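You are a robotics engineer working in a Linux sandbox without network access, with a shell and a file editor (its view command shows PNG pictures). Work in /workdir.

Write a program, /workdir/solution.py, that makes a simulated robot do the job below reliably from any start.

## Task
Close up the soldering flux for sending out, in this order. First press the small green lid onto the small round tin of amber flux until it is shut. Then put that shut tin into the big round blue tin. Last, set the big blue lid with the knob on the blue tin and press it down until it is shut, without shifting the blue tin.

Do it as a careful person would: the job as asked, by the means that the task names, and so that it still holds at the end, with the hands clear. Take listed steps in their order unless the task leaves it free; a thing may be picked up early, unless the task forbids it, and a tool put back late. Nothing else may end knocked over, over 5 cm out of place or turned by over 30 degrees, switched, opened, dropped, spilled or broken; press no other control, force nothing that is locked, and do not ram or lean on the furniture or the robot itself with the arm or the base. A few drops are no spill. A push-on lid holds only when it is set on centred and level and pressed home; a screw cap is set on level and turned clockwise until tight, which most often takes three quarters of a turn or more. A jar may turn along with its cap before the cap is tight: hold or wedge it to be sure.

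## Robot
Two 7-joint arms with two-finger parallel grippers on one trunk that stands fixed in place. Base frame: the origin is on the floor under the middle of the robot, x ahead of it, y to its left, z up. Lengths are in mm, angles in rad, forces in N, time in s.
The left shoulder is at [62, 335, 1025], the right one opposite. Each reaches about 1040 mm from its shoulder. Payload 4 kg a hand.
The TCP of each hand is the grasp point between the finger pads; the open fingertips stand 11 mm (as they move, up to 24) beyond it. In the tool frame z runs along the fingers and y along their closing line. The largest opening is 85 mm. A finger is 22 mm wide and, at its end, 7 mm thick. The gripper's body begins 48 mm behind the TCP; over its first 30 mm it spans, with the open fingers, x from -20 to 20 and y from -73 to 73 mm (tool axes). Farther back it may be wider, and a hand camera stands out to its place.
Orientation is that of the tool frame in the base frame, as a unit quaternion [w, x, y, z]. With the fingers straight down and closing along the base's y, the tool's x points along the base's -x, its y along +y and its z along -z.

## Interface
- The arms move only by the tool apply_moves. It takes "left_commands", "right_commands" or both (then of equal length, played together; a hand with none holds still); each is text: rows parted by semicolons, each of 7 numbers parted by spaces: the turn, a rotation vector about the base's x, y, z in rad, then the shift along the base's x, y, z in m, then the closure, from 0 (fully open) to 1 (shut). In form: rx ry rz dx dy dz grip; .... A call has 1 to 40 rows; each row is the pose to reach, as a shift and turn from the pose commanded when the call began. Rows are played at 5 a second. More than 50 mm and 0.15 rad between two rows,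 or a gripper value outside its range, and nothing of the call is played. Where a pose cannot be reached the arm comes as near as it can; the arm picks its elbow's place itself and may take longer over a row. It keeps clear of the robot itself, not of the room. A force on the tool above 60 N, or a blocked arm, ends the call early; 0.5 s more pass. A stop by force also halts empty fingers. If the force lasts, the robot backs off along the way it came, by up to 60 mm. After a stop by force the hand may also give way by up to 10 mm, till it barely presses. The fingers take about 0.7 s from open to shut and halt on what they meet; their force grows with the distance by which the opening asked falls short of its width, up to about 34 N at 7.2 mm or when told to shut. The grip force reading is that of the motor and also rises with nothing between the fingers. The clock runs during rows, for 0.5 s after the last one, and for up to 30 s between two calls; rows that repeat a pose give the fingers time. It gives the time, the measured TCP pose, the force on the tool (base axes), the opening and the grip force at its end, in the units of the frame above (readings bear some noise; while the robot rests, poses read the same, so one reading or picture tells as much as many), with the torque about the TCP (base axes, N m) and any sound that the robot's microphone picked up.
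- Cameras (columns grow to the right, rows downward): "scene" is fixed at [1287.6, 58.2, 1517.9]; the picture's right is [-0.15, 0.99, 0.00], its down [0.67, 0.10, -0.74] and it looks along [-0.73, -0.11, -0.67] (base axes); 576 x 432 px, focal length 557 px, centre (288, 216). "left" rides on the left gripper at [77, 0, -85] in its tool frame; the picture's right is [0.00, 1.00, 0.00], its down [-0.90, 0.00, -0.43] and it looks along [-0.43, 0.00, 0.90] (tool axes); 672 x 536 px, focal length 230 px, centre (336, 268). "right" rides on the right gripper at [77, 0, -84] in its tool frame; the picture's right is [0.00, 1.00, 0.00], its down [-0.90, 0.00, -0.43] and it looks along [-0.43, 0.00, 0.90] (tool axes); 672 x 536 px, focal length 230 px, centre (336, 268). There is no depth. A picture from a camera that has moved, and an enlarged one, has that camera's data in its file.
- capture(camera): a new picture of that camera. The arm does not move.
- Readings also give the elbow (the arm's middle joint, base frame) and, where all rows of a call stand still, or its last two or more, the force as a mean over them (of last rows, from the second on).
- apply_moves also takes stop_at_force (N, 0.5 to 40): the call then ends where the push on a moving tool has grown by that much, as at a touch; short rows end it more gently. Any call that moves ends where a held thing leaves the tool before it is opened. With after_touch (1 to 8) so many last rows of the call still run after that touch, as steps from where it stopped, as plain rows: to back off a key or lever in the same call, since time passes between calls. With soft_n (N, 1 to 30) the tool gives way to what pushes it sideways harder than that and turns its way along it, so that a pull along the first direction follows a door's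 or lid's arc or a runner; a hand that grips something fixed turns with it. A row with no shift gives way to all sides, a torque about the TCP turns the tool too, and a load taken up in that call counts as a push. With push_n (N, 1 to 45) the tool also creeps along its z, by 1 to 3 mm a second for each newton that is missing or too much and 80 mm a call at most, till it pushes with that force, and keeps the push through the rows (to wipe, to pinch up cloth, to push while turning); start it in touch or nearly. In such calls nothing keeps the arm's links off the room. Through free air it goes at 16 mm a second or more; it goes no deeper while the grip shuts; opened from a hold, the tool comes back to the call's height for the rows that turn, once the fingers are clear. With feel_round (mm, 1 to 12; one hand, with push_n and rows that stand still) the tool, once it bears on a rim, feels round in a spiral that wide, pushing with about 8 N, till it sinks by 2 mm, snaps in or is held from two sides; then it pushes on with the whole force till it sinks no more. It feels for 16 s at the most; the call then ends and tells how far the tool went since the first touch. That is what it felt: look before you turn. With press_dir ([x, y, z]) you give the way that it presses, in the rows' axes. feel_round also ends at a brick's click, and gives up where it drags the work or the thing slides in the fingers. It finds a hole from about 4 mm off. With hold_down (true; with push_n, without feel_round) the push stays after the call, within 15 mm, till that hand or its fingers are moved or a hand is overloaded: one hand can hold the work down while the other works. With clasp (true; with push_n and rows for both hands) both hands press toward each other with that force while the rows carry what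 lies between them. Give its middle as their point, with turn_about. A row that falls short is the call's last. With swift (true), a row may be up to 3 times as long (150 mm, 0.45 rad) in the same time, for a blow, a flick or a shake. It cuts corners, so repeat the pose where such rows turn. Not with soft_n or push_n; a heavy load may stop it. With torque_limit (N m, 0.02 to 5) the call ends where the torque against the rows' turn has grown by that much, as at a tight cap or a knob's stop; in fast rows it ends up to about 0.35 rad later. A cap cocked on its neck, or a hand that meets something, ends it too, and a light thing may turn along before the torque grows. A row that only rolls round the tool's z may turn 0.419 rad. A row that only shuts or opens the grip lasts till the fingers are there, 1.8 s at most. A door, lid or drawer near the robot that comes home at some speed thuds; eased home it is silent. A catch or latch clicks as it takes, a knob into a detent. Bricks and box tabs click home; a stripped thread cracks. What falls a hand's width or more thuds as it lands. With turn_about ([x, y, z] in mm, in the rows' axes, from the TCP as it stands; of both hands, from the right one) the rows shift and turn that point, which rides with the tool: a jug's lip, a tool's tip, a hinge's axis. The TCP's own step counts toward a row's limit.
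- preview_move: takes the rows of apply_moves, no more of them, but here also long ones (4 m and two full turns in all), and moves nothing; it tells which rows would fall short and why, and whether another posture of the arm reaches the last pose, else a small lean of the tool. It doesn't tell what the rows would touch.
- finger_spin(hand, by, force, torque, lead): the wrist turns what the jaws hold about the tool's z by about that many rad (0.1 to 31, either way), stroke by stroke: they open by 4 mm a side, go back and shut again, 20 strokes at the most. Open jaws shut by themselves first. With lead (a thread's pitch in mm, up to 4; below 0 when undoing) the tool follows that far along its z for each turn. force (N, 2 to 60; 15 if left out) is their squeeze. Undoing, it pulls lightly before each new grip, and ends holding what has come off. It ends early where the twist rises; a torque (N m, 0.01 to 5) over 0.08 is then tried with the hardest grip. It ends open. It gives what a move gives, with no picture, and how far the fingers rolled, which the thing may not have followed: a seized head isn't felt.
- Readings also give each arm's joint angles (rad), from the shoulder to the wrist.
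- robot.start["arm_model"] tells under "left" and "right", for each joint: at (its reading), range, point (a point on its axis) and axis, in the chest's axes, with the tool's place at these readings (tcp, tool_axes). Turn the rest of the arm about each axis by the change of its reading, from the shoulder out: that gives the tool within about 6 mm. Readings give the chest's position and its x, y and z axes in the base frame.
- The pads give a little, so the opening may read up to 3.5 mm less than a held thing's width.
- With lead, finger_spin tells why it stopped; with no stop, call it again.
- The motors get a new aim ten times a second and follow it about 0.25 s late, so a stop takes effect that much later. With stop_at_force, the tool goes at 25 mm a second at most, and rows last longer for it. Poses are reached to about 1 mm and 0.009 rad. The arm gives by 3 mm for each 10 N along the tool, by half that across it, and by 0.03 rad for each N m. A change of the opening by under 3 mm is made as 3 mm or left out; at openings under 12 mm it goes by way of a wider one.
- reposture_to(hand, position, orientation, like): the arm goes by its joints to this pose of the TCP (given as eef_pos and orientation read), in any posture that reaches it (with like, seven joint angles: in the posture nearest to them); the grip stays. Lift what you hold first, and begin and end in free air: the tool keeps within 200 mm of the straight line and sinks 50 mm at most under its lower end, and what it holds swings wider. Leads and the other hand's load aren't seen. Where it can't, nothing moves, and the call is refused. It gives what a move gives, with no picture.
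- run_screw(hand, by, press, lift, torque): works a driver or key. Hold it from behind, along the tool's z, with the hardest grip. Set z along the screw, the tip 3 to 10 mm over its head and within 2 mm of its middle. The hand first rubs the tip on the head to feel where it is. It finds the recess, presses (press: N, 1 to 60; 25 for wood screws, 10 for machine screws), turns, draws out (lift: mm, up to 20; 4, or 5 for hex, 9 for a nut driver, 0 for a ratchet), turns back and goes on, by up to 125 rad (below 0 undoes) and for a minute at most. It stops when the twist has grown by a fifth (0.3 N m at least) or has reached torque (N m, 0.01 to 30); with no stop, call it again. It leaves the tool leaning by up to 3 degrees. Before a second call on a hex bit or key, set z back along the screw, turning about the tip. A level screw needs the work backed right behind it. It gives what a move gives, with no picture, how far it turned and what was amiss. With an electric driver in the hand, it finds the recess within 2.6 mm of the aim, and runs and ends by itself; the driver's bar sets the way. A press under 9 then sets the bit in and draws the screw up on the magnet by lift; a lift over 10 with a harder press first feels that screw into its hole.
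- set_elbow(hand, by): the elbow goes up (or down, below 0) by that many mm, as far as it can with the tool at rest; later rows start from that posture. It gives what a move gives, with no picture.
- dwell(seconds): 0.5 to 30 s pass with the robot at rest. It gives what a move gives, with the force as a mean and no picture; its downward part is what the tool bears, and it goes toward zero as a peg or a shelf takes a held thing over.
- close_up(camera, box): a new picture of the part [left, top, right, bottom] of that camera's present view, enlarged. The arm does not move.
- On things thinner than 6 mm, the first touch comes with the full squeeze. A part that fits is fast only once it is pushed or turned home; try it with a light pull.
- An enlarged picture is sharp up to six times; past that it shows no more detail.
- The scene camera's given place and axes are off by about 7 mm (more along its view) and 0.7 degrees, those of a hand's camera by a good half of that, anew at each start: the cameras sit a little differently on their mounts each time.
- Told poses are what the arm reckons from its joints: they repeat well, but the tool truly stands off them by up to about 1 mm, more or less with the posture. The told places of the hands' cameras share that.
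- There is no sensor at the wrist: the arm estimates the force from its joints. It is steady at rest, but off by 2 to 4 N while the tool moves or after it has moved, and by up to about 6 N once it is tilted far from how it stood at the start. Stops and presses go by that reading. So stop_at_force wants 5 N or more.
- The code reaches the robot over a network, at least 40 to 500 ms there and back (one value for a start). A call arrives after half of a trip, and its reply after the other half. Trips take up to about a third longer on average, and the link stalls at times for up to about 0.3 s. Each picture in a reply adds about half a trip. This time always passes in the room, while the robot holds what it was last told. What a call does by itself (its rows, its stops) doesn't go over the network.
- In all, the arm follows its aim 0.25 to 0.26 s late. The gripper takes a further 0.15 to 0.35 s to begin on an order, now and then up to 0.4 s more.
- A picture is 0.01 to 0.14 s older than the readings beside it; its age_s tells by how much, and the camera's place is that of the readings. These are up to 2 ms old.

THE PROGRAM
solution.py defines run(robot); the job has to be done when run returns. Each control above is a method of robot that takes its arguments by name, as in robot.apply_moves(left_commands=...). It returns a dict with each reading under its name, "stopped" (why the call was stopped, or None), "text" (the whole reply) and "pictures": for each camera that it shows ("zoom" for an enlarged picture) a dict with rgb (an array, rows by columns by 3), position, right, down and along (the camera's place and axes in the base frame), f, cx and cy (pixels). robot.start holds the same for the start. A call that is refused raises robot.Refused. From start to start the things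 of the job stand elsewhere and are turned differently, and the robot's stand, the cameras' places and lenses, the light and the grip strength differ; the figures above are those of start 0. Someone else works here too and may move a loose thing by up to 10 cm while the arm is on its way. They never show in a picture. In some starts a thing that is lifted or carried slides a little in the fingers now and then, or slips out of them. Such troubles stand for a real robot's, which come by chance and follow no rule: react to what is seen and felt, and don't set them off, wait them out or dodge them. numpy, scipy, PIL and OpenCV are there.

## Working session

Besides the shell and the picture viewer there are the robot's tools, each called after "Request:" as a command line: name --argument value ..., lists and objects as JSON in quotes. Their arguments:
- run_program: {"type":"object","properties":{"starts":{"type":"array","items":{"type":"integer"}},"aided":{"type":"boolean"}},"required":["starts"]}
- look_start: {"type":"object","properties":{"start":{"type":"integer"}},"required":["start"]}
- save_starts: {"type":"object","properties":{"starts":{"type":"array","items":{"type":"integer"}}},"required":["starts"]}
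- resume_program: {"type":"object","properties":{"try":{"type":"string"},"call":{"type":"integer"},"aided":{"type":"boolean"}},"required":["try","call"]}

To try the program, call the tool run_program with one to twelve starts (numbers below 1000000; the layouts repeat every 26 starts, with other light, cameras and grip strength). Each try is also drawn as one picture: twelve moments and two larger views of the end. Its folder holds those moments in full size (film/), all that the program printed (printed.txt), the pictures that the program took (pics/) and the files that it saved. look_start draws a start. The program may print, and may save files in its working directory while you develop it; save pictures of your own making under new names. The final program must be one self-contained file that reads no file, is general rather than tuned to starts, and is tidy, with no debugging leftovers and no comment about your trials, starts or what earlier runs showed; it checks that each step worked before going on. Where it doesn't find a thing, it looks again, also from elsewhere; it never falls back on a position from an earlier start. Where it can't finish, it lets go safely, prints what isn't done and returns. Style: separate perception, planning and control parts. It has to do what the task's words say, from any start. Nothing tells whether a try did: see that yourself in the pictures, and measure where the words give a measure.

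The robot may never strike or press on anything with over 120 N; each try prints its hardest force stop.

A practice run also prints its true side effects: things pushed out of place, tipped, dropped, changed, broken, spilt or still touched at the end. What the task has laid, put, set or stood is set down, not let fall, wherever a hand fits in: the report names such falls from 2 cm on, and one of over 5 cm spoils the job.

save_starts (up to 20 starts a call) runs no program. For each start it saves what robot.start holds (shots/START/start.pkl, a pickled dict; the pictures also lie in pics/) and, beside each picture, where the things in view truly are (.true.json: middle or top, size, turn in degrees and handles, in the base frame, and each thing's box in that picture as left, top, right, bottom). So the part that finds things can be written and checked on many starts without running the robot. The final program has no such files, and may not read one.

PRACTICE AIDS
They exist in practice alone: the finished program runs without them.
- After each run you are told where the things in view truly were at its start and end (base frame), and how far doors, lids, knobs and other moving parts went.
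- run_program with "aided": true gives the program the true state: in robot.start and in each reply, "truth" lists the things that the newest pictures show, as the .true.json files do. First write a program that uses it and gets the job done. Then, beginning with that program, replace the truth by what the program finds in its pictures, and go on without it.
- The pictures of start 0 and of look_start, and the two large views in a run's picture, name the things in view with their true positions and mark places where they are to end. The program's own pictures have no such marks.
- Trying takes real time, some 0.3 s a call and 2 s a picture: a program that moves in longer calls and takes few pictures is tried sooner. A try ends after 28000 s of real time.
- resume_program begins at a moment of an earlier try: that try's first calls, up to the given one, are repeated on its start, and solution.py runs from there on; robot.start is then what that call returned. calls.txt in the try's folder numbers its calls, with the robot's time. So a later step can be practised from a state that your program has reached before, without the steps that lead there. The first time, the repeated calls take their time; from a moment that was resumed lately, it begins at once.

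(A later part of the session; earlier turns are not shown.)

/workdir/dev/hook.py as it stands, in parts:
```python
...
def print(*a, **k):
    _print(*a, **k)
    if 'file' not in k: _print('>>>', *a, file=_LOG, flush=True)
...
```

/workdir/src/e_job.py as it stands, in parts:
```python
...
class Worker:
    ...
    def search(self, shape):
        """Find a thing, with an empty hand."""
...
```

Request:
run_program --starts '[1,2,6,8,9,10,11,12]' --aided true

```text
start 1: the program ran to its end; ended at 294 s after 149 calls; force stops 0; side effects: none; picture: runs/013_start1/film.png
truly, at the start (base frame, mm): flux tin middle [700.0, -266.0, 769.0], turned 166.0 degrees; spares tin middle [742.0, -35.0, 802.0], turned 162.0 degrees; lid middle [740.0, 350.0, 777.0], turned -90.0 degrees
truly, at the end (base frame, mm): spares tin middle [742.0, -35.0, 802.0], turned 162.0 degrees; lid middle [742.0, -36.0, 849.0], turned -120.0 degrees; torch slider middle [631.0, -605.0, 792.0], slid to 0.0 (shut 0.0, open 7.0); torch charging plug middle [688.0, -601.0, 797.0], turned -90.0 degrees; yellow torch middle [649.0, -605.0, 775.0], turned -90.0 degrees; soldering iron switch middle [649.0, -685.0, 800.0], turned to -12.0 degrees (shut -12.0, open 12.0); power strip switch middle [740.0, -685.0, 800.0], turned to 12.0 degrees (shut -12.0, open 12.0); soldering iron plug middle [653.0, -758.0, 810.0], turned -90.0 degrees; black meter lead middle [925.0, 333.0, 763.0]; power strip cord middle [845.0, -685.0, 790.0]; power strip plug middle [743.0, -758.0, 810.0], turned -90.0 degrees; worn power switch button middle [981.0, -478.0, 807.0], slid to -0.0 (shut 0.0, open 3.0); charger lead middle [915.0, -611.0, 778.0]; worn power switch middle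 [989.0, -464.0, 805.0], turned -118.0 degrees; fan bottom plate middle [1004.0, -364.0, 787.0], turned -68.0 degrees; red battery connector middle [1011.0, -372.0, 807.0], turned -68.0 degrees
truly, parts that move: torch slider slides from 0 (shut) to 7 (open) mm: 0 at the start, 0 to 0 on the way, 0 at the end; soldering iron switch turns from -12 (shut) to 12 (open) degrees: -12 at the start, -12 to -12 on the way, -12 at the end; power strip switch turns from -12 (shut) to 12 (open) degrees: 12 at the start, 12 to 12 on the way, 12 at the end; new power switch button slides from 0 (shut) to 3 (open) mm: -0 at the start, -0 to -0 on the way, -0 at the end; worn power switch button slides from 0 (shut) to 3 (open) mm: -0 at the start, -0 to -0 on the way, -0 at the end; fan speed slider slides from 0 (shut) to 5 (open) mm: 0 at the start, 0 to 0 on the way, 0 at the end; night lamp slider slides from 0 (shut) to 5 (open) mm: 0 at the start, 0 to 0 on the way, 0 at the end; voltmeter dial turns from 0 (shut) to 90 (open) degrees: 0 at the start, 0 to 0 on the way, 0 at the end
All three steps are done.

start 2: the program ran to its end; ended at 280 s after 146 calls; force stops 0; side effects: none; picture: runs/013_start2/film.png
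truly, at the start (base frame, mm): flux tin middle [811.0, -386.0, 769.0], turned 126.0 degrees; spares tin middle [728.0, 28.0, 802.0], turned -39.0 degrees; lid middle [740.0, 300.0, 777.0], turned -90.0 degrees
truly, at the end (base frame, mm): spares tin middle [728.0, 28.0, 802.0], turned -39.0 degrees; lid middle [728.0, 28.0, 849.0], turned -112.0 degrees; torch charging plug middle [688.0, -651.0, 797.0], turned -90.0 degrees; torch slider middle [631.0, -655.0, 792.0], slid to 0.0 (shut 0.0, open 7.0); yellow torch middle [649.0, -655.0, 775.0], turned -90.0 degrees; soldering iron switch middle [649.0, -735.0, 800.0], turned to -12.0 degrees (shut -12.0, open 12.0); power strip switch middle [740.0, -735.0, 800.0], turned to 12.0 degrees (shut -12.0, open 12.0); black meter lead middle [925.0, 283.0, 763.0]; worn power switch button middle [981.0, -528.0, 807.0], slid to -0.0 (shut 0.0, open 3.0); fan bottom plate middle [1004.0, -414.0, 787.0], turned -68.0 degrees; worn power switch middle [989.0, -514.0, 805.0], turned -118.0 degrees; soldering iron plug middle [653.0, -808.0, 810.0], turned -90.0 degrees; red battery connector middle [1011.0, -422.0, 807.0], turned -68.0 degrees; black battery wire middle [1011.0, -389.0, 796.0]; power strip cord middle [845.0, -735.0, 790.0]; charger lead middle [915.0, -661.0, 778.0]
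truly, parts that move: torch slider slides from 0 (shut) to 7 (open) mm: 0 at the start, 0 to 0 on the way, 0 at the end; soldering iron switch turns from -12 (shut) to 12 (open) degrees: -12 at the start, -12 to -12 on the way, -12 at the end; power strip switch turns from -12 (shut) to 12 (open) degrees: 12 at the start, 12 to 12 on the way, 12 at the end; new power switch button slides from 0 (shut) to 3 (open) mm: -0 at the start, -0 to -0 on the way, -0 at the end; voltmeter dial turns from 0 (shut) to 90 (open) degrees: 0 at the start, 0 to 0 on the way, 0 at the end; worn power switch button slides from 0 (shut) to 3 (open) mm: -0 at the start, -0 to -0 on the way, -0 at the end; fan speed slider slides from 0 (shut) to 5 (open) mm: 0 at the start, 0 to 0 on the way, 0 at the end; night lamp slider slides from 0 (shut) to 5 (open) mm: 0 at the start, 0 to 0 on the way, 0 at the end
All three steps are done.

start 6: the program ran to its end; ended at 296 s after 149 calls; force stops 0; side effects: none; picture: runs/013_start6/film.png
truly, at the start (base frame, mm): flux tin middle [677.0, -160.0, 769.0], turned -24.0 degrees; spares tin middle [686.0, 69.0, 802.0], turned -80.0 degrees; lid middle [740.0, 300.0, 777.0], turned -90.0 degrees
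truly, at the end (base frame, mm): spares tin middle [686.0, 69.0, 802.0], turned -80.0 degrees; lid middle [686.0, 69.0, 849.0], turned -110.0 degrees; torch charging plug middle [688.0, -651.0, 797.0], turned -90.0 degrees; torch slider middle [631.0, -655.0, 792.0], slid to 0.0 (shut 0.0, open 7.0); yellow torch middle [649.0, -655.0, 775.0], turned -90.0 degrees; six volt battery middle [915.0, 445.0, 813.0], turned -93.0 degrees; soldering iron switch middle [649.0, -735.0, 800.0], turned to -12.0 degrees (shut -12.0, open 12.0); power strip switch middle [740.0, -735.0, 800.0], turned to 12.0 degrees (shut -12.0, open 12.0); black meter lead middle [925.0, 283.0, 763.0]; worn power switch button middle [981.0, -528.0, 807.0], slid to -0.0 (shut 0.0, open 3.0); fan bottom plate middle [1004.0, -414.0, 787.0], turned -68.0 degrees; worn power switch middle [989.0, -514.0, 805.0], turned -118.0 degrees; soldering iron plug middle [653.0, -808.0, 810.0], turned -90.0 degrees; black battery wire middle [1011.0, -389.0, 796.0]; power strip cord middle [845.0, -735.0, 790.0]; charger lead middle [915.0, -661.0, 778.0]
truly, parts that move: torch slider slides from 0 (shut) to 7 (open) mm: 0 at the start, 0 to 0 on the way, 0 at the end; soldering iron switch turns from -12 (shut) to 12 (open) degrees: -12 at the start, -12 to -12 on the way, -12 at the end; power strip switch turns from -12 (shut) to 12 (open) degrees: 12 at the start, 12 to 12 on the way, 12 at the end; new power switch button slides from 0 (shut) to 3 (open) mm: -0 at the start, -0 to -0 on the way, -0 at the end; voltmeter dial turns from 0 (shut) to 90 (open) degrees: 0 at the start, 0 to 0 on the way, 0 at the end; brass wool slides from 0 (shut) to 11 (open) mm: -0 at the start, -0 to -0 on the way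, -0 at the end; worn power switch button slides from 0 (shut) to 3 (open) mm: -0 at the start, -0 to -0 on the way, -0 at the end
All three steps are done.

start 8: the program ran to its end; ended at 253 s after 146 calls; force stops 0; side effects: none; picture: runs/013_start8/film.png
truly, at the start (base frame, mm): flux tin middle [757.0, -270.0, 769.0], turned 134.0 degrees; spares tin middle [733.0, 2.0, 802.0], turned -5.0 degrees; lid middle [790.0, 300.0, 777.0], turned -90.0 degrees
truly, at the end (base frame, mm): spares tin middle [733.0, 2.0, 802.0], turned -5.0 degrees; lid middle [733.0, 1.0, 849.0], turned -114.0 degrees; torch slider middle [681.0, -655.0, 792.0], slid to 0.0 (shut 0.0, open 7.0); torch charging plug middle [738.0, -651.0, 797.0], turned -90.0 degrees; yellow torch middle [699.0, -655.0, 775.0], turned -90.0 degrees; soldering iron switch middle [699.0, -735.0, 800.0], turned to -12.0 degrees (shut -12.0, open 12.0); six volt battery middle [965.0, 445.0, 813.0], turned -93.0 degrees; power strip switch middle [790.0, -735.0, 800.0], turned to 12.0 degrees (shut -12.0, open 12.0); soldering iron plug middle [703.0, -808.0, 810.0], turned -90.0 degrees
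truly, parts that move: torch slider slides from 0 (shut) to 7 (open) mm: 0 at the start, 0 to 0 on the way, 0 at the end; soldering iron switch turns from -12 (shut) to 12 (open) degrees: -12 at the start, -12 to -12 on the way, -12 at the end; power strip switch turns from -12 (shut) to 12 (open) degrees: 12 at the start, 12 to 12 on the way, 12 at the end; new power switch button slides from 0 (shut) to 3 (open) mm: -0 at the start, -0 to -0 on the way, -0 at the end; worn power switch button slides from 0 (shut) to 3 (open) mm: -0 at the start, -0 to -0 on the way, -0 at the end; voltmeter dial turns from 0 (shut) to 90 (open) degrees: 0 at the start, 0 to 0 on the way, 0 at the end
All three steps are done.

start 9: the program ran to its end; ended at 258 s after 149 calls; force stops 0; side effects: none; picture: runs/013_start9/film.png
truly, at the start (base frame, mm): flux tin middle [655.0, -208.0, 769.0], turned -79.0 degrees; spares tin middle [693.0, 39.0, 802.0], turned 96.0 degrees; lid middle [740.0, 300.0, 777.0], turned -90.0 degrees
truly, at the end (base frame, mm): spares tin middle [693.0, 39.0, 802.0], turned 96.0 degrees; lid middle [693.0, 39.0, 849.0], turned -112.0 degrees; torch charging plug middle [688.0, -651.0, 797.0], turned -90.0 degrees; torch slider middle [631.0, -655.0, 792.0], slid to 0.0 (shut 0.0, open 7.0); yellow torch middle [649.0, -655.0, 775.0], turned -90.0 degrees; six volt battery middle [915.0, 445.0, 813.0], turned -93.0 degrees; soldering iron switch middle [649.0, -735.0, 800.0], turned to -12.0 degrees (shut -12.0, open 12.0); power strip switch middle [740.0, -735.0, 800.0], turned to 12.0 degrees (shut -12.0, open 12.0); six volt battery middle [975.0, 441.0, 813.0], turned -89.0 degrees; black meter lead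 middle [925.0, 283.0, 763.0]; worn power switch button middle [981.0, -528.0, 807.0], slid to -0.0 (shut 0.0, open 3.0); fan bottom plate middle [1004.0, -414.0, 787.0], turned -68.0 degrees; worn power switch middle [989.0, -514.0, 805.0], turned -118.0 degrees; soldering iron plug middle [653.0, -808.0, 810.0], turned -90.0 degrees; power strip cord middle [845.0, -735.0, 790.0]; charger lead middle [915.0, -661.0, 778.0]
truly, parts that move: torch slider slides from 0 (shut) to 7 (open) mm: 0 at the start, 0 to 0 on the way, 0 at the end; soldering iron switch turns from -12 (shut) to 12 (open) degrees: -12 at the start, -12 to -12 on the way, -12 at the end; power strip switch turns from -12 (shut) to 12 (open) degrees: 12 at the start, 12 to 12 on the way, 12 at the end; new power switch button slides from 0 (shut) to 3 (open) mm: -0 at the start, -0 to -0 on the way, -0 at the end; worn power switch button slides from 0 (shut) to 3 (open) mm: -0 at the start, -0 to -0 on the way, -0 at the end; voltmeter dial turns from 0 (shut) to 90 (open) degrees: 0 at the start, 0 to 0 on the way, 0 at the end; brass wool slides from 0 (shut) to 11 (open) mm: -0 at the start, -0 to -0 on the way, -0 at the end
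All three steps are done.

start 10: the program ran to its end; ended at 259 s after 149 calls; force stops 0; side effects: none; picture: runs/013_start10/film.png
truly, at the start (base frame, mm): flux tin middle [638.0, -101.0, 769.0], turned -42.0 degrees; spares tin middle [710.0, 50.0, 802.0], turned -90.0 degrees; lid middle [690.0, 300.0, 777.0], turned -90.0 degrees
truly, at the end (base frame, mm): spares tin middle [710.0, 50.0, 802.0], turned -90.0 degrees; lid middle [710.0, 50.0, 848.0], turned -110.0 degrees; torch charging plug middle [638.0, -651.0, 797.0], turned -90.0 degrees; six volt battery middle [865.0, 445.0, 813.0], turned -93.0 degrees; torch slider middle [581.0, -655.0, 792.0], slid to 0.0 (shut 0.0, open 7.0); yellow torch middle [599.0, -655.0, 775.0], turned -90.0 degrees; six volt battery middle [925.0, 441.0, 813.0], turned -89.0 degrees; black meter lead middle [875.0, 283.0, 763.0]; soldering iron switch middle [599.0, -735.0, 800.0], turned to -12.0 degrees (shut -12.0, open 12.0); power strip switch middle [690.0, -735.0, 800.0], turned to 12.0 degrees (shut -12.0, open 12.0); worn power switch button middle [931.0, -528.0, 807.0], slid to -0.0 (shut 0.0, open 3.0); fan bottom plate middle [954.0, -414.0, 787.0], turned -68.0 degrees; worn power switch middle [939.0, -514.0, 805.0], turned -118.0 degrees; red battery connector middle [961.0, -422.0, 807.0], turned -68.0 degrees; red battery wire middle [973.0, -410.0, 815.0]; black battery wire middle [961.0, -389.0, 796.0]
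truly, parts that move: voltmeter dial turns from 0 (shut) to 90 (open) degrees: 0 at the start, 0 to 0 on the way, 0 at the end; torch slider slides from 0 (shut) to 7 (open) mm: 0 at the start, 0 to 0 on the way, 0 at the end; soldering iron switch turns from -12 (shut) to 12 (open) degrees: -12 at the start, -12 to -12 on the way, -12 at the end; power strip switch turns from -12 (shut) to 12 (open) degrees: 12 at the start, 12 to 12 on the way, 12 at the end; new power switch button slides from 0 (shut) to 3 (open) mm: -0 at the start, -0 to -0 on the way, -0 at the end; brass wool slides from 0 (shut) to 11 (open) mm: -0 at the start, -0 to -0 on the way, -0 at the end; worn power switch button slides from 0 (shut) to 3 (open) mm: -0 at the start, -0 to -0 on the way, -0 at the end
All three steps are done.

start 11: the program ran to its end; ended at 249 s after 146 calls; force stops 0; side effects: none; picture: runs/013_start11/film.png
truly, at the start (base frame, mm): flux tin middle [590.0, -119.0, 769.0], turned -54.0 degrees; spares tin middle [680.0, 49.0, 802.0], turned 81.0 degrees; lid middle [690.0, 300.0, 777.0], turned -90.0 degrees
truly, at the end (base frame, mm): spares tin middle [680.0, 49.0, 802.0], turned 81.0 degrees; lid middle [680.0, 49.0, 849.0], turned -111.0 degrees; torch charging plug middle [638.0, -651.0, 797.0], turned -90.0 degrees; six volt battery middle [865.0, 445.0, 813.0], turned -93.0 degrees; torch slider middle [581.0, -655.0, 792.0], slid to 0.0 (shut 0.0, open 7.0); yellow torch middle [599.0, -655.0, 775.0], turned -90.0 degrees; six volt battery middle [925.0, 441.0, 813.0], turned -89.0 degrees; black meter lead middle [875.0, 283.0, 763.0]; soldering iron switch middle [599.0, -735.0, 800.0], turned to -12.0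 degrees (shut -12.0, open 12.0); power strip switch middle [691.0, -735.0, 800.0], turned to 12.0 degrees (shut -12.0, open 12.0); worn power switch button middle [931.0, -528.0, 807.0], slid to -0.0 (shut 0.0, open 3.0); fan bottom plate middle [954.0, -414.0, 787.0], turned -68.0 degrees; worn power switch middle [939.0, -514.0, 805.0], turned -118.0 degrees; red battery connector middle [961.0, -422.0, 807.0], turned -68.0 degrees; red battery wire middle [973.0, -410.0, 815.0]; black battery wire middle [961.0, -388.0, 796.0]
truly, parts that move: voltmeter dial turns from 0 (shut) to 90 (open) degrees: 0 at the start, 0 to 0 on the way, 0 at the end; torch slider slides from 0 (shut) to 7 (open) mm: 0 at the start, 0 to 0 on the way, 0 at the end; soldering iron switch turns from -12 (shut) to 12 (open) degrees: -12 at the start, -12 to -12 on the way, -12 at the end; power strip switch turns from -12 (shut) to 12 (open) degrees: 12 at the start, 12 to 12 on the way, 12 at the end; new power switch button slides from 0 (shut) to 3 (open) mm: -0 at the start, -0 to -0 on the way, -0 at the end; brass wool slides from 0 (shut) to 11 (open) mm: -0 at the start, -0 to -0 on the way, -0 at the end; worn power switch button slides from 0 (shut) to 3 (open) mm: -0 at the start, -0 to -0 on the way, -0 at the end
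All three steps are done.

start 12: the program ran to its end; ended at 270 s after 149 calls; force stops 0; side effects: none; picture: runs/013_start12/film.png
truly, at the start (base frame, mm): flux tin middle [598.0, -202.0, 769.0], turned 19.0 degrees; spares tin middle [655.0, 0.0, 802.0], turned -87.0 degrees; lid middle [690.0, 300.0, 777.0], turned -90.0 degrees
truly, at the end (base frame, mm): spares tin middle [655.0, 0.0, 802.0], turned -87.0 degrees; lid middle [655.0, -1.0, 849.0], turned -116.0 degrees; torch charging plug middle [638.0, -651.0, 797.0], turned -90.0 degrees; torch slider middle [581.0, -655.0, 792.0], slid to 0.0 (shut 0.0, open 7.0); yellow torch middle [599.0, -655.0, 775.0], turned -90.0 degrees; black meter lead middle [875.0, 283.0, 763.0]; soldering iron switch middle [599.0, -735.0, 800.0], turned to -12.0 degrees (shut -12.0, open 12.0); power strip switch middle [690.0, -735.0, 800.0], turned to 12.0 degrees (shut -12.0, open 12.0); worn power switch button middle [931.0, -528.0, 807.0], slid to -0.0 (shut 0.0, open 3.0); fan bottom plate middle [954.0, -414.0, 787.0], turned -68.0 degrees; worn power switch middle [939.0, -514.0, 805.0], turned -118.0 degrees; red battery connector middle [961.0, -422.0, 807.0], turned -68.0 degrees; red battery wire middle [973.0, -410.0, 815.0]; black battery wire middle [961.0, -389.0, 796.0]; fan control board middle [969.0, -479.0, 807.0], turned -118.0 degrees; charger lead middle [865.0, -661.0, 778.0]
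truly, parts that move: voltmeter dial turns from 0 (shut) to 90 (open) degrees: 0 at the start, 0 to 0 on the way, 0 at the end; torch slider slides from 0 (shut) to 7 (open) mm: 0 at the start, 0 to 0 on the way, 0 at the end; soldering iron switch turns from -12 (shut) to 12 (open) degrees: -12 at the start, -12 to -12 on the way, -12 at the end; power strip switch turns from -12 (shut) to 12 (open) degrees: 12 at the start, 12 to 12 on the way, 12 at the end; new power switch button slides from 0 (shut) to 3 (open) mm: -0 at the start, -0 to -0 on the way, -0 at the end; worn power switch button slides from 0 (shut) to 3 (open) mm: -0 at the start, -0 to -0 on the way, -0 at the end
All three steps are done.
```

```bash
cd /workdir && cat > dev/sum.py <<'EOF'
import sys,re,glob
for d in sorted(glob.glob('runs/%s_*'%sys.argv[1]),key=lambda s:int(s.split('start')[1])):
    out=[]
    for l in open(d+'/log.txt'):
        m=re.match(r'#(\d+) t\d+ (\S+) . \[(.*?)\] F \[(.*?)\] w (\S+) j \[(.*?)\] (\S*) ?(.*)',l)
        if m:
            n,who,p,F,w,j,push,ex=m.groups(); z=float(p.split(',')[2])
            if who.startswith('lower_until_touch<set_on'): out.append('seat%.1f'%z)
            ex=ex.replace("'touch'",'').strip('[], ')
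            if ex: out.append('#%s %s%s:%s'%(n,who.split('<')[0],push,ex.replace("'heard: ","'")[:90]))
        elif l.startswith('>>>'): out.append(l.strip()[3:70])
        elif 'lined' in l: out.append(l.strip()[12:])
        elif 'heard in' in l: out.append(l.strip())
        elif 'NONE' in l: out.append('NONE')
        elif 'see' in l:
            m=re.search(r'err \[(.*?)\] truetilt (\d+)',l); t=re.search(r'tilt (\S+) sup',l)
            if m:
                e=[float(x) for x in m.group(1).split()]
                if max(map(abs,e))>2.5 or float(t.group(1))>0 or int(m.group(2))>2: out.append('<<'+re.sub(' +',' ',l.strip())[4:]+'>>')
    print(d[5:],' | '.join(out))
EOF
python3 dev/sum.py 013
```

```text
013_start1 seat795.3 | #56 push24:'snap' |  [ 0.4  -0.17 -0.66] | seat877.1 | #131 set_opening:'snap' |  All three steps are done.
013_start2 seat796.6 | #55 push17:'snap' |  [ 0.01  0.05 -0.03] | seat877.4 | #128 set_opening:'snap' |  All three steps are done.
013_start6 seat796.7 | #56 push24:'snap' |  [ 0.07 -0.22 -0.08] | seat878.3 | #131 set_opening:'snap' |  All three steps are done.
013_start8 seat795.8 | #55 push17:'snap' |  [-0.04  0.06  0.22] | seat877.1 | #128 set_opening:'snap' |  All three steps are done.
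013_start9 seat796.3 | #55 push17:'snap' |  [ 0.19 -0.22  0.08] | seat876.9 | #131 set_opening:'snap' |  All three steps are done.
013_start10 seat796.4 | #55 push17:'snap' |  [-0.19 -0.18  0.27] | seat875.8 | #130 lower_until_touch:'snap' |  All three steps are done.
013_start11 seat797.7 | #56 push24:'snap' |  [ 0.2   0.13 -0.08] | seat877.2 | #128 set_opening:'snap' | <<look<search<approach blue lid [680.01 46.35 832.35] tilt 0.0 sup 0.72 err [ 0.01 -2.65 0.35] truetilt 0>> | <<look<search<shut_blue_tin blue lid [679.81 46.45 832.06] tilt 0.0 sup 0.72 err [-0.19 -2.55 0.06] truetilt 0>> |  All three steps are done.
013_start12 seat795.9 | #55 push17:'snap' |  [ 0.02  0.07 -0.02] | seat877.1 | #131 set_opening:'snap' |  All three steps are done.
```

Request:
run_program --starts '[29,33,26,27,30,36]' --aided true

```text
start 29: the program ran to its end; ended at 245 s after 149 calls; force stops 0; side effects: none; picture: runs/014_start29/film.png
truly, at the start (base frame, mm): flux tin middle [782.0, -135.0, 769.0], turned 78.0 degrees; spares tin middle [728.0, 64.0, 802.0], turned 177.0 degrees; lid middle [740.0, 300.0, 777.0], turned -90.0 degrees
truly, at the end (base frame, mm): spares tin middle [728.0, 64.0, 802.0], turned 177.0 degrees; lid middle [728.0, 64.0, 849.0], turned -110.0 degrees; torch charging plug middle [688.0, -651.0, 797.0], turned -90.0 degrees; torch slider middle [631.0, -655.0, 792.0], slid to 0.0 (shut 0.0, open 7.0); yellow torch middle [649.0, -655.0, 775.0], turned -90.0 degrees; six volt battery middle [915.0, 445.0, 813.0], turned -93.0 degrees; soldering iron switch middle [649.0, -735.0, 800.0], turned to -12.0 degrees (shut -12.0, open 12.0); power strip switch middle [741.0, -735.0, 800.0], turned to 12.0 degrees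 (shut -12.0, open 12.0); six volt battery middle [975.0, 441.0, 813.0], turned -89.0 degrees; black meter lead middle [925.0, 283.0, 763.0]; worn power switch button middle [981.0, -528.0, 807.0], slid to -0.0 (shut 0.0, open 3.0); fan bottom plate middle [1004.0, -414.0, 787.0], turned -68.0 degrees; worn power switch middle [989.0, -514.0, 805.0], turned -118.0 degrees; soldering iron plug middle [653.0, -808.0, 810.0], turned -90.0 degrees; red battery connector middle [1011.0, -422.0, 807.0], turned -68.0 degrees; power strip cord middle [845.0, -735.0, 790.0]
truly, parts that move: torch slider slides from 0 (shut) to 7 (open) mm: 0 at the start, 0 to 0 on the way, 0 at the end; soldering iron switch turns from -12 (shut) to 12 (open) degrees: -12 at the start, -12 to -12 on the way, -12 at the end; power strip switch turns from -12 (shut) to 12 (open) degrees: 12 at the start, 12 to 12 on the way, 12 at the end; new power switch button slides from 0 (shut) to 3 (open) mm: -0 at the start, -0 to -0 on the way, -0 at the end; voltmeter dial turns from 0 (shut) to 90 (open) degrees: 0 at the start, 0 to 0 on the way, 0 at the end; brass wool slides from 0 (shut) to 11 (open) mm: -0 at the start, -0 to -0 on the way, -0 at the end; worn power switch button slides from 0 (shut) to 3 (open) mm: -0 at the start, -0 to -0 on the way, -0 at the end
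All three steps are done.

start 33: the program ran to its end; ended at 278 s after 163 calls; force stops 0; side effects: none; picture: runs/014_start33/film.png
truly, at the start (base frame, mm): flux tin middle [597.0, -197.0, 769.0], turned 21.0 degrees; spares tin middle [693.0, -10.0, 802.0], turned 179.0 degrees; lid middle [690.0, 350.0, 777.0], turned -90.0 degrees
truly, at the end (base frame, mm): spares tin middle [693.0, -10.0, 802.0], turned 179.0 degrees; lid middle [692.0, -11.0, 849.0], turned -123.0 degrees; torch charging plug middle [638.0, -601.0, 797.0], turned -90.0 degrees; torch slider middle [581.0, -605.0, 792.0], slid to 0.0 (shut 0.0, open 7.0); yellow torch middle [599.0, -605.0, 775.0], turned -90.0 degrees; six volt battery middle [865.0, 495.0, 813.0], turned -93.0 degrees; soldering iron switch middle [599.0, -685.0, 800.0], turned to -12.0 degrees (shut -12.0, open 12.0); power strip switch middle [690.0, -685.0, 800.0], turned to 12.0 degrees (shut -12.0, open 12.0); black meter lead middle [875.0, 333.0, 763.0]; six volt battery middle [925.0, 491.0, 813.0], turned -89.0 degrees; worn power switch button middle [931.0, -478.0, 807.0], slid to -0.0 (shut 0.0, open 3.0); worn power switch middle [939.0, -464.0, 805.0], turned -118.0 degrees; power strip cord middle [795.0, -685.0, 790.0]; charger lead middle [865.0, -611.0, 778.0]; fan bottom plate middle [954.0, -364.0, 787.0], turned -68.0 degrees; soldering iron plug middle [603.0, -758.0, 810.0], turned -90.0 degrees
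truly, parts that move: voltmeter dial turns from 0 (shut) to 90 (open) degrees: 0 at the start, 0 to 0 on the way, 0 at the end; torch slider slides from 0 (shut) to 7 (open) mm: 0 at the start, 0 to 0 on the way, 0 at the end; soldering iron switch turns from -12 (shut) to 12 (open) degrees: -12 at the start, -12 to -12 on the way, -12 at the end; power strip switch turns from -12 (shut) to 12 (open) degrees: 12 at the start, 12 to 12 on the way, 12 at the end; new power switch button slides from 0 (shut) to 3 (open) mm: -0 at the start, -0 to -0 on the way, -0 at the end; worn power switch button slides from 0 (shut) to 3 (open) mm: -0 at the start, -0 to -0 on the way, -0 at the end; fan speed slider slides from 0 (shut) to 5 (open) mm: 0 at the start, 0 to 0 on the way, 0 at the end
Setback: the left hand was stopped on its way (stopped in row 10 (left hand): the held thing left the tool; the commanded pose is now the measured one).
All three steps are done.

start 26: the program ran to its end; ended at 416 s after 260 calls; force stops 0; side effects: none; picture: runs/014_start26/film.png
truly, at the start (base frame, mm): flux tin middle [690.0, -241.0, 769.0], turned 52.0 degrees; spares tin middle [711.0, -64.0, 802.0], turned 17.0 degrees; lid middle [740.0, 250.0, 777.0], turned -90.0 degrees
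truly, at the end (base frame, mm): spares tin middle [708.0, -71.0, 802.0], turned 19.0 degrees; lid middle [708.0, -70.0, 849.0], turned -113.0 degrees; six volt battery middle [915.0, 395.0, 813.0], turned -93.0 degrees; torch charging plug middle [688.0, -701.0, 797.0], turned -90.0 degrees; torch slider middle [631.0, -705.0, 792.0], slid to 0.0 (shut 0.0, open 7.0); yellow torch middle [649.0, -705.0, 775.0], turned -90.0 degrees; six volt battery middle [975.0, 391.0, 813.0], turned -89.0 degrees; soldering iron switch middle [649.0, -785.0, 800.0], turned to -12.0 degrees (shut -12.0, open 12.0); black meter lead middle [925.0, 233.0, 763.0]; fan bottom plate middle [1004.0, -464.0, 787.0], turned -68.0 degrees; power strip switch middle [740.0, -785.0, 800.0], turned to 12.0 degrees (shut -12.0, open 12.0); red battery connector middle [1011.0, -472.0, 807.0], turned -68.0 degrees; worn power switch button middle [981.0, -578.0, 807.0], slid to -0.0 (shut 0.0, open 3.0); worn power switch middle [989.0, -564.0, 805.0], turned -118.0 degrees; black battery wire middle [1011.0, -439.0, 796.0]
truly, parts that move: torch slider slides from 0 (shut) to 7 (open) mm: 0 at the start, 0 to 0 on the way, 0 at the end; soldering iron switch turns from -12 (shut) to 12 (open) degrees: -12 at the start, -12 to -12 on the way, -12 at the end; power strip switch turns from -12 (shut) to 12 (open) degrees: 12 at the start, 12 to 12 on the way, 12 at the end; new power switch button slides from 0 (shut) to 3 (open) mm: -0 at the start, -0 to -0 on the way, -0 at the end; worn power switch button slides from 0 (shut) to 3 (open) mm: -0 at the start, -0 to -0 on the way, -0 at the end; fan speed slider slides from 0 (shut) to 5 (open) mm: 0 at the start, 0 to 0 on the way, 0 at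 the end; voltmeter dial turns from 0 (shut) to 90 (open) degrees: 0 at the start, 0 to 0 on the way, 0 at the end; brass wool slides from 0 (shut) to 11 (open) mm: -0 at the start, -0 to -0 on the way, -0 at the end
Setback: the left hand was stopped on its way (stopped in row 6 (left hand): the held thing left the tool; the commanded pose is now the measured one).
Setback: the left hand was stopped on its way (stopped in row 8 (left hand): the held thing left the tool; the commanded pose is now the measured one).
Setback: the left hand was stopped on its way (stopped in row 6 (left hand): the held thing left the tool; the commanded pose is now the measured one).
Setback: the left hand was stopped on its way (stopped in row 6 (left hand): the held thing left the tool; the commanded pose is now the measured one).
Setback: the left hand was stopped on its way (stopped in row 8 (left hand): the held thing left the tool; the commanded pose is now the measured one).
All three steps are done.

start 27: the program ran to its end; ended at 275 s after 149 calls; force stops 0; side effects: none; picture: runs/014_start27/film.png
truly, at the start (base frame, mm): flux tin middle [700.0, -266.0, 769.0], turned 166.0 degrees; spares tin middle [742.0, -35.0, 802.0], turned 162.0 degrees; lid middle [740.0, 350.0, 777.0], turned -90.0 degrees
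truly, at the end (base frame, mm): spares tin middle [743.0, -36.0, 802.0], turned 162.0 degrees; lid middle [743.0, -36.0, 848.0], turned -120.0 degrees; torch slider middle [631.0, -605.0, 792.0], slid to 0.0 (shut 0.0, open 7.0); torch charging plug middle [688.0, -601.0, 797.0], turned -90.0 degrees; yellow torch middle [649.0, -605.0, 775.0], turned -90.0 degrees; soldering iron switch middle [649.0, -685.0, 800.0], turned to -12.0 degrees (shut -12.0, open 12.0); power strip switch middle [740.0, -685.0, 800.0], turned to 12.0 degrees (shut -12.0, open 12.0); six volt battery middle [915.0, 495.0, 813.0], turned -93.0 degrees; soldering iron plug middle [653.0, -758.0, 810.0], turned -90.0 degrees; black meter lead middle [925.0, 333.0, 763.0]; power strip plug middle [743.0, -758.0, 810.0], turned -90.0 degrees; power strip cord middle [845.0, -685.0, 790.0]; six volt battery middle [975.0, 491.0, 813.0], turned -89.0 degrees; worn power switch button middle [981.0, -478.0, 807.0], slid to -0.0 (shut 0.0, open 3.0); charger lead middle [915.0, -611.0, 778.0]; worn power switch middle [989.0, -464.0, 805.0], turned -118.0 degrees
truly, parts that move: torch slider slides from 0 (shut) to 7 (open) mm: 0 at the start, 0 to 0 on the way, 0 at the end; soldering iron switch turns from -12 (shut) to 12 (open) degrees: -12 at the start, -12 to -12 on the way, -12 at the end; power strip switch turns from -12 (shut) to 12 (open) degrees: 12 at the start, 12 to 12 on the way, 12 at the end; new power switch button slides from 0 (shut) to 3 (open) mm: -0 at the start, -0 to -0 on the way, -0 at the end; worn power switch button slides from 0 (shut) to 3 (open) mm: -0 at the start, -0 to -0 on the way, -0 at the end; fan speed slider slides from 0 (shut) to 5 (open) mm: 0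 at the start, 0 to 0 on the way, 0 at the end; voltmeter dial turns from 0 (shut) to 90 (open) degrees: 0 at the start, 0 to 0 on the way, 0 at the end
All three steps are done.

start 30: the program ran to its end; ended at 249 s after 143 calls; force stops 0; side effects: none; picture: runs/014_start30/film.png
truly, at the start (base frame, mm): flux tin middle [804.0, -196.0, 769.0], turned -103.0 degrees; spares tin middle [682.0, -28.0, 802.0], turned 99.0 degrees; lid middle [690.0, 250.0, 777.0], turned -90.0 degrees
truly, at the end (base frame, mm): spares tin middle [682.0, -28.0, 802.0], turned 99.0 degrees; lid middle [682.0, -28.0, 849.0], turned -113.0 degrees; six volt battery middle [865.0, 395.0, 813.0], turned -93.0 degrees; torch charging plug middle [638.0, -701.0, 797.0], turned -90.0 degrees; torch slider middle [581.0, -705.0, 792.0], slid to 0.0 (shut 0.0, open 7.0); six volt battery middle [925.0, 391.0, 813.0], turned -89.0 degrees; yellow torch middle [599.0, -705.0, 775.0], turned -90.0 degrees; fan bottom plate middle [954.0, -464.0, 787.0], turned -68.0 degrees; black meter lead middle [875.0, 233.0, 763.0]; red battery connector middle [961.0, -472.0, 807.0], turned -68.0 degrees; black battery wire middle [961.0, -438.0, 796.0]; worn power switch button middle [931.0, -578.0, 807.0], slid to -0.0 (shut 0.0, open 3.0); worn power switch middle [939.0, -564.0, 805.0], turned -118.0 degrees; red battery wire middle [973.0, -460.0, 815.0]; six volt battery middle [985.0, 387.0, 813.0], turned -85.0 degrees; fan control board middle [969.0, -529.0, 807.0], turned -118.0 degrees
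truly, parts that move: torch slider slides from 0 (shut) to 7 (open) mm: 0 at the start, 0 to 0 on the way, 0 at the end; new power switch button slides from 0 (shut) to 3 (open) mm: -0 at the start, -0 to -0 on the way, -0 at the end; worn power switch button slides from 0 (shut) to 3 (open) mm: -0 at the start, -0 to -0 on the way, -0 at the end; voltmeter dial turns from 0 (shut) to 90 (open) degrees: 0 at the start, 0 to 0 on the way, 0 at the end; brass wool slides from 0 (shut) to 11 (open) mm: -0 at the start, -0 to -0 on the way, -0 at the end
All three steps are done.

start 36: the program ran to its end; ended at 263 s after 149 calls; force stops 0; side effects: none; picture: runs/014_start36/film.png
truly, at the start (base frame, mm): flux tin middle [638.0, -101.0, 769.0], turned -42.0 degrees; spares tin middle [710.0, 50.0, 802.0], turned -90.0 degrees; lid middle [690.0, 300.0, 777.0], turned -90.0 degrees
truly, at the end (base frame, mm): spares tin middle [710.0, 50.0, 802.0], turned -90.0 degrees; lid middle [710.0, 50.0, 849.0], turned -111.0 degrees; torch charging plug middle [638.0, -651.0, 797.0], turned -90.0 degrees; six volt battery middle [865.0, 445.0, 813.0], turned -93.0 degrees; torch slider middle [581.0, -655.0, 792.0], slid to 0.0 (shut 0.0, open 7.0); yellow torch middle [599.0, -655.0, 775.0], turned -90.0 degrees; six volt battery middle [925.0, 441.0, 813.0], turned -89.0 degrees; black meter lead middle [875.0, 283.0, 763.0]; soldering iron switch middle [599.0, -735.0, 800.0], turned to -12.0 degrees (shut -12.0, open 12.0); power strip switch middle [690.0, -735.0, 800.0], turned to 12.0 degrees (shut -12.0, open 12.0); worn power switch button middle [931.0, -528.0, 807.0], slid to -0.0 (shut 0.0, open 3.0); fan bottom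 plate middle [954.0, -414.0, 787.0], turned -68.0 degrees; worn power switch middle [939.0, -514.0, 805.0], turned -118.0 degrees; red battery connector middle [961.0, -422.0, 807.0], turned -68.0 degrees; red battery wire middle [973.0, -410.0, 815.0]; black battery wire middle [961.0, -389.0, 796.0]
truly, parts that move: voltmeter dial turns from 0 (shut) to 90 (open) degrees: 0 at the start, 0 to 0 on the way, 0 at the end; torch slider slides from 0 (shut) to 7 (open) mm: 0 at the start, 0 to 0 on the way, 0 at the end; soldering iron switch turns from -12 (shut) to 12 (open) degrees: -12 at the start, -12 to -12 on the way, -12 at the end; power strip switch turns from -12 (shut) to 12 (open) degrees: 12 at the start, 12 to 12 on the way, 12 at the end; new power switch button slides from 0 (shut) to 3 (open) mm: -0 at the start, -0 to -0 on the way, -0 at the end; brass wool slides from 0 (shut) to 11 (open) mm: -0 at the start, -0 to -0 on the way, -0 at the end; worn power switch button slides from 0 (shut) to 3 (open) mm: -0 at the start, -0 to -0 on the way, -0 at the end
All three steps are done.
```

```bash
cd /workdir && python3 dev/sum.py 014 | cut -c1-900; sed -e 's/ j \[[^]]*\]//' runs/014_start26/log.txt | sed -n '/mount/,$p' | awk 'f>1;/mount/{f++}' | grep -v "line_up\|hover\|approach" | cut -c1-175 | head -60; ls runs/014_start26/pics | tail -60 | tr '\n' ' '
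```

```text
014_start26 seat798.7 | <<look<search<approach green lid [ 691.72 -239.34 775.23] tilt 0.0 sup 0.69 err [-0.28 0.66 -0.77] truetilt 6>> | #56 push24:'snap' | #115 move:'stopped in row 6 (left hand): the held thing left the tool; the commanded pose is now the |  Setback: the left hand was stopped on its way (stopped in row 6 (l | #135 move:'stopped in row 8 (left hand): the held thing left the tool; the commanded pose is now the |  Setback: the left hand was stopped on its way (stopped in row 8 (l | #154 move:'stopped in row 6 (left hand): the held thing left the tool; the commanded pose is now the |  Setback: the left hand was stopped on its way (stopped in row 6 (l | #174 move:'stopped in row 6 (left hand): the held thing left the tool; the commanded pose is now the |  Setback: the left hand was stopped on its way (stopped in row 6 (l | #194 move:'stopped in row 8 (left hand): the held 
014_start27 seat795.7 | #55 push17:'snap' |  [0.09 0.53 0.65] | seat874.7 | #130 lower_until_touch:'snap' |  All three steps are done.
014_start29 <<look<search blue tin [724.41 65.21 758.49] tilt 0.0 sup 0.90 err [-3.59 1.21 -1.01] truetilt 0>> | <<look<search<shut_flux_tin green lid [ 826.93 -247.78 758.58] tilt 0.0 sup 1.00 err [-3.07 2.22 -1.42] truetilt 0>> | <<look<search<shut_flux_tin flux tin [ 778.95 -133.12 759.42] tilt 0.0 sup 1.00 err [-3.05 1.88 -0.58] truetilt 0>> | <<look<search<approach green lid [ 827.06 -248. 759.38] tilt 0.0 sup 1.00 err [-2.94 2. -0.62] truetilt 0>> | <<check_load<take<shut_flux_tin green lid [ 827.24 -247.46 759.51] tilt 0.0 sup 0.97 err [-2.76 1.54 -0.49] truetilt 0>> | <<look<hold_over<set_on flux tin [ 779.16 -133.32 759.29] tilt 0.0 sup 0.80 err [-2.84 1.68 -0.71] truetilt 0>> | <<check_load<hold_over<set_on green lid [ 779.06 -133.53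 786.5 ] tilt 0.0 sup 1.00 err [-2.94 1.47 -0.5 ] truetilt 0>> | seat793.4 | <<look<search<approach green lid [ 780.23 -132.32 772.52] tilt 0.0 sup
014_start30 seat796.1 | #56 push24:'snap' |  [-0.22  0.17 -0.24] | seat877.3 | #125 set_opening:'snap' |  All three steps are done.
014_start33 seat795.1 | #56 push24:'snap' | #116 move:'stopped in row 10 (left hand): the held thing left the tool; the commanded pose is now th |  Setback: the left hand was stopped on its way (stopped in row 10 ( |  [-0.   -0.09  0.78] | seat882.6 | #153 lower_until_touch:'snap' |  All three steps are done.
014_start36 seat798.5 | #56 push24:'snap' |  [0.27 0.55 0.39] | seat877.1 | #131 set_opening:'snap' |  All three steps are done.
   see look<search<shut_blue_tin blue lid [740.18 251.47 758.83] tilt 0.0 sup 1.00 err [ 0.18  1.47 -1.17] truetilt 0
   see look<search<shut_blue_tin blue tin [711.15 -62.19 759.04] tilt 0.0 sup 0.90 err [ 0.15  1.81 -0.46] truetilt 0
#105 t186 move<go_over<travel l [736.7, 252.0, 919.7] F [-1.5, 0.0, -0.5] w 46.4  
#110 t193 lower_until_touch<take<shut_blue_tin l [735.5, 252.2, 801.7] F [-1.6, -0.1, 1.5] w 46.4  ['touch']
#111 t194 move<take<shut_blue_tin l [735.8, 252.3, 803.9] F [-1.0, -0.3, -0.2] w 46.4  
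#112 t196 set_opening<take<shut_blue_tin l [735.8, 251.9, 804.2] F [-1.1, -1.0, 0.0] w 20.9  
   see check_load<take<shut_blue_tin blue lid [739.68 252.18 759.66] tilt 0.0 sup 0.69 err [-0.32  1.18 -0.34] truetilt 0
#115 t199 move<rise_to<go_over l [735.5, 251.9, 858.7] F [-2.4, -0.5, 0.4] w 10.4  ['stopped in row 6 (left hand): the held thing left the tool; the commanded pose is now the 
>>> Setback: the left hand was stopped on its way (stopped in row 6 (left hand): the held thing left the tool; the commanded pose is now the measured one).
#116 t200 recover l [735.5, 251.9, 858.8] F [-2.6, -0.4, 0.3] w 10.4  
#117 t202 set_opening<let_go<recover l [735.5, 251.9, 858.8] F [-2.6, -0.2, 0.6] w 46.4  
#118 t203 move<rise_to<let_go l [735.3, 251.9, 903.8] F [-2.1, -0.4, -1.0] w 46.4  
#119 t204 move<rise_to<recover l [735.4, 252.3, 920.4] F [-1.0, -1.1, 0.1] w 46.4  
   see look<search<shut_blue_tin blue lid [740.52 253.1  758.67] tilt 0.0 sup 0.85 err [-0.48  1.1  -1.33] truetilt 0
   see look<search<shut_blue_tin blue tin [711.46 -62.58 759.18] tilt 0.0 sup 0.89 err [ 0.46  1.42 -0.32] truetilt 0
#125 t214 move<go_over<travel l [736.4, 253.7, 919.9] F [-0.6, -1.7, 0.0] w 46.4  
#130 t222 lower_until_touch<take<shut_blue_tin l [737.0, 253.0, 801.8] F [-0.9, 0.4, 1.5] w 46.4  ['touch']
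#131 t223 move<take<shut_blue_tin l [736.7, 253.4, 804.1] F [-0.2, 0.2, 0.4] w 46.4  
#132 t225 set_opening<take<shut_blue_tin l [736.6, 253.5, 804.1] F [-0.9, 0.5, 0.6] w 20.9  
   see check_load<take<shut_blue_tin blue lid [740.41 253.83 759.61] tilt 0.0 sup 0.69 err [-0.59  0.83 -0.39] truetilt 0
#135 t227 move<rise_to<go_over l [737.1, 253.4, 881.4] F [-0.7, -1.1, -0.1] w 10.4  ['stopped in row 8 (left hand): the held thing left the tool; the commanded pose is now the
>>> Setback: the left hand was stopped on its way (stopped in row 8 (left hand): the held thing left the tool; the commanded pose is now the measured one).
#136 t228 recover l [737.0, 253.4, 881.5] F [-0.9, -1.2, -0.2] w 10.4  
#137 t230 set_opening<let_go<recover l [737.0, 253.4, 881.5] F [-0.9, -1.1, -0.2] w 46.4  
#138 t232 move<rise_to<let_go l [736.5, 253.5, 927.2] F [-1.6, -1.2, 0.3] w 46.4  
   see look<search<shut_blue_tin blue lid [740.37 252.86 758.76] tilt 0.0 sup 0.84 err [ 0.37  1.86 -1.24] truetilt 0
   see look<search<shut_blue_tin blue tin [711.13 -62.29 759.1 ] tilt 0.0 sup 0.88 err [ 0.13  1.71 -0.4 ] truetilt 0
#144 t242 move<go_over<travel l [736.7, 253.0, 920.1] F [-2.0, -0.9, 0.9] w 46.4  
#149 t249 lower_until_touch<take<shut_blue_tin l [736.6, 253.4, 801.9] F [-1.6, -0.5, 1.3] w 46.4  ['touch']
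#150 t250 move<take<shut_blue_tin l [736.9, 253.4, 803.9] F [-1.1, -0.4, 0.1] w 46.4  
#151 t252 set_opening<take<shut_blue_tin l [736.4, 253.6, 804.0] F [-1.3, -0.2, -0.2] w 20.9  
   see check_load<take<shut_blue_tin blue lid [740.22 254.03 759.61] tilt 0.0 sup 0.69 err [-0.78  1.03 -0.39] truetilt 0
#154 t254 move<rise_to<go_over l [736.6, 253.7, 859.7] F [-2.5, -0.7, 0.0] w 10.4  ['stopped in row 6 (left hand): the held thing left the tool; the commanded pose is now the 
>>> Setback: the left hand was stopped on its way (stopped in row 6 (left hand): the held thing left the tool; the commanded pose is now the measured one).
#155 t255 recover l [736.7, 253.7, 859.8] F [-2.8, -0.9, 0.1] w 10.4  
#156 t257 set_opening<let_go<recover l [736.7, 253.7, 859.8] F [-2.8, -0.7, 0.0] w 46.4  
#157 t259 move<rise_to<let_go l [736.9, 253.4, 905.1] F [-1.1, -0.5, -1.7] w 46.4  
#158 t260 move<rise_to<recover l [736.6, 254.0, 919.7] F [-2.0, -1.2, -1.1] w 46.4  
   see look<search<shut_blue_tin blue lid [727.63 255.68 758.9 ] tilt 0.0 sup 0.82 err [-0.37  1.68 -1.1 ] truetilt 0
   see look<search<shut_blue_tin blue tin [711.19 -62.36 758.75] tilt 0.0 sup 0.88 err [ 0.19  1.64 -0.75] truetilt 0
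#164 t270 move<go_over<travel l [723.5, 256.0, 920.0] F [-0.6, -0.1, -0.2] w 46.4  
#169 t277 lower_until_touch<take<shut_blue_tin l [724.0, 256.1, 801.9] F [-1.2, -1.2, 1.7] w 46.4  ['touch']
#170 t278 move<take<shut_blue_tin l [723.9, 256.6, 804.0] F [-1.1, -0.9, 0.7] w 46.4  
#171 t280 set_opening<take<shut_blue_tin l [723.9, 256.6, 804.0] F [-0.2, -0.2, 0.9] w 20.9  
   see check_load<take<shut_blue_tin blue lid [727.47 256.94 759.6 ] tilt 0.0 sup 0.69 err [-0.53  1.94 -0.4 ] truetilt 0
#174 t282 move<rise_to<go_over l [723.7, 256.0, 862.7] F [-1.4, -0.4, 0.3] w 10.4  ['stopped in row 6 (left hand): the held thing left the tool; the commanded pose is now the 
>>> Setback: the left hand was stopped on its way (stopped in row 6 (left hand): the held thing left the tool; the commanded pose is now the measured one).
#175 t283 recover l [723.7, 256.0, 862.9] F [-1.8, -0.2, 0.0] w 10.4  
#176 t286 set_opening<let_go<recover l [723.6, 256.0, 862.9] F [-1.8, -0.2, -0.2] w 46.4  
#177 t287 move<rise_to<let_go l [723.4, 255.8, 907.8] F [-1.6, -0.1, -1.9] w 46.4  
#178 t288 move<rise_to<recover l [723.6, 256.7, 920.2] F [-1.7, -0.8, -0.9] w 46.4  
   see look<search<shut_blue_tin blue lid [726.89 257.42 758.74] tilt 0.0 sup 0.85 err [-0.11  1.42 -1.26] truetilt 0
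   see look<search<shut_blue_tin blue tin [711.25 -62.45 758.8 ] tilt 0.0 sup 0.89 err [ 0.25  1.55 -0.7 ] truetilt 0
#184 t298 move<go_over<travel l [723.2, 258.0, 919.6] F [-1.0, -0.7, 0.2] w 46.4  
#189 t306 lower_until_touch<take<shut_blue_tin l [723.8, 257.8, 801.8] F [-1.6, 0.5, 0.6] w 46.4  ['touch']
#190 t307 move<take<shut_blue_tin l [722.8, 258.3, 804.2] F [-1.7, -0.1, -0.6] w 46.4  
#191 t309 set_opening<take<shut_blue_tin l [722.8, 258.3, 804.1] F [-1.9, -0.2, 0.0] w 20.9  
   see check_load<take<shut_blue_tin blue lid [726.93 258.89 759.62] tilt 0.0 sup 0.69 err [-0.07  0.89 -0.38] truetilt 0
#194 t311 move<rise_to<go_over l [723.5, 258.2, 885.6] F [-1.6, -1.3, 0.0] w 10.4  ['stopped in row 8 (left hand): the held thing left the tool; the commanded pose is now the 
>>> Setback: the left hand was stopped on its way (stopped in row 8 (left hand): the held thing left the tool; the commanded pose is now the measured one).
206_left.json 206_left.png 207_zoom.json 207_zoom.png 213_left.json 213_left.png 214_zoom.json 214_zoom.png 216_left.json 216_left.png 217_zoom.json 217_zoom.png 221_left.json 221_left.png 222_zoom.json 222_zoom.png 227_left.json 227_left.png 228_zoom.json 228_zoom.png 234_left.json 234_left.png 235_zoom.json 235_zoom.png 237_left.json 237_left.png 238_zoom.json 238_zoom.png 241_left.json 241_left.png 242_zoom.json 242_zoom.png 248_left.json 248_left.png 249_zoom.json 249_zoom.png 252_left.json 252_left.png 253_zoom.json 253_zoom.png 255_left.json 255_left.png 256_zoom.json 256_zoom.png 266_left.json 266_left.png 267_zoom.json 267_zoom.png 269_left.json 269_left.png 270_zoom.json 270_zoom.png 287_left.json 287_left.png 288_zoom.json 288_zoom.png 297_left.json 297_left.png 298_zoom.json 298_zoom.png 
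```

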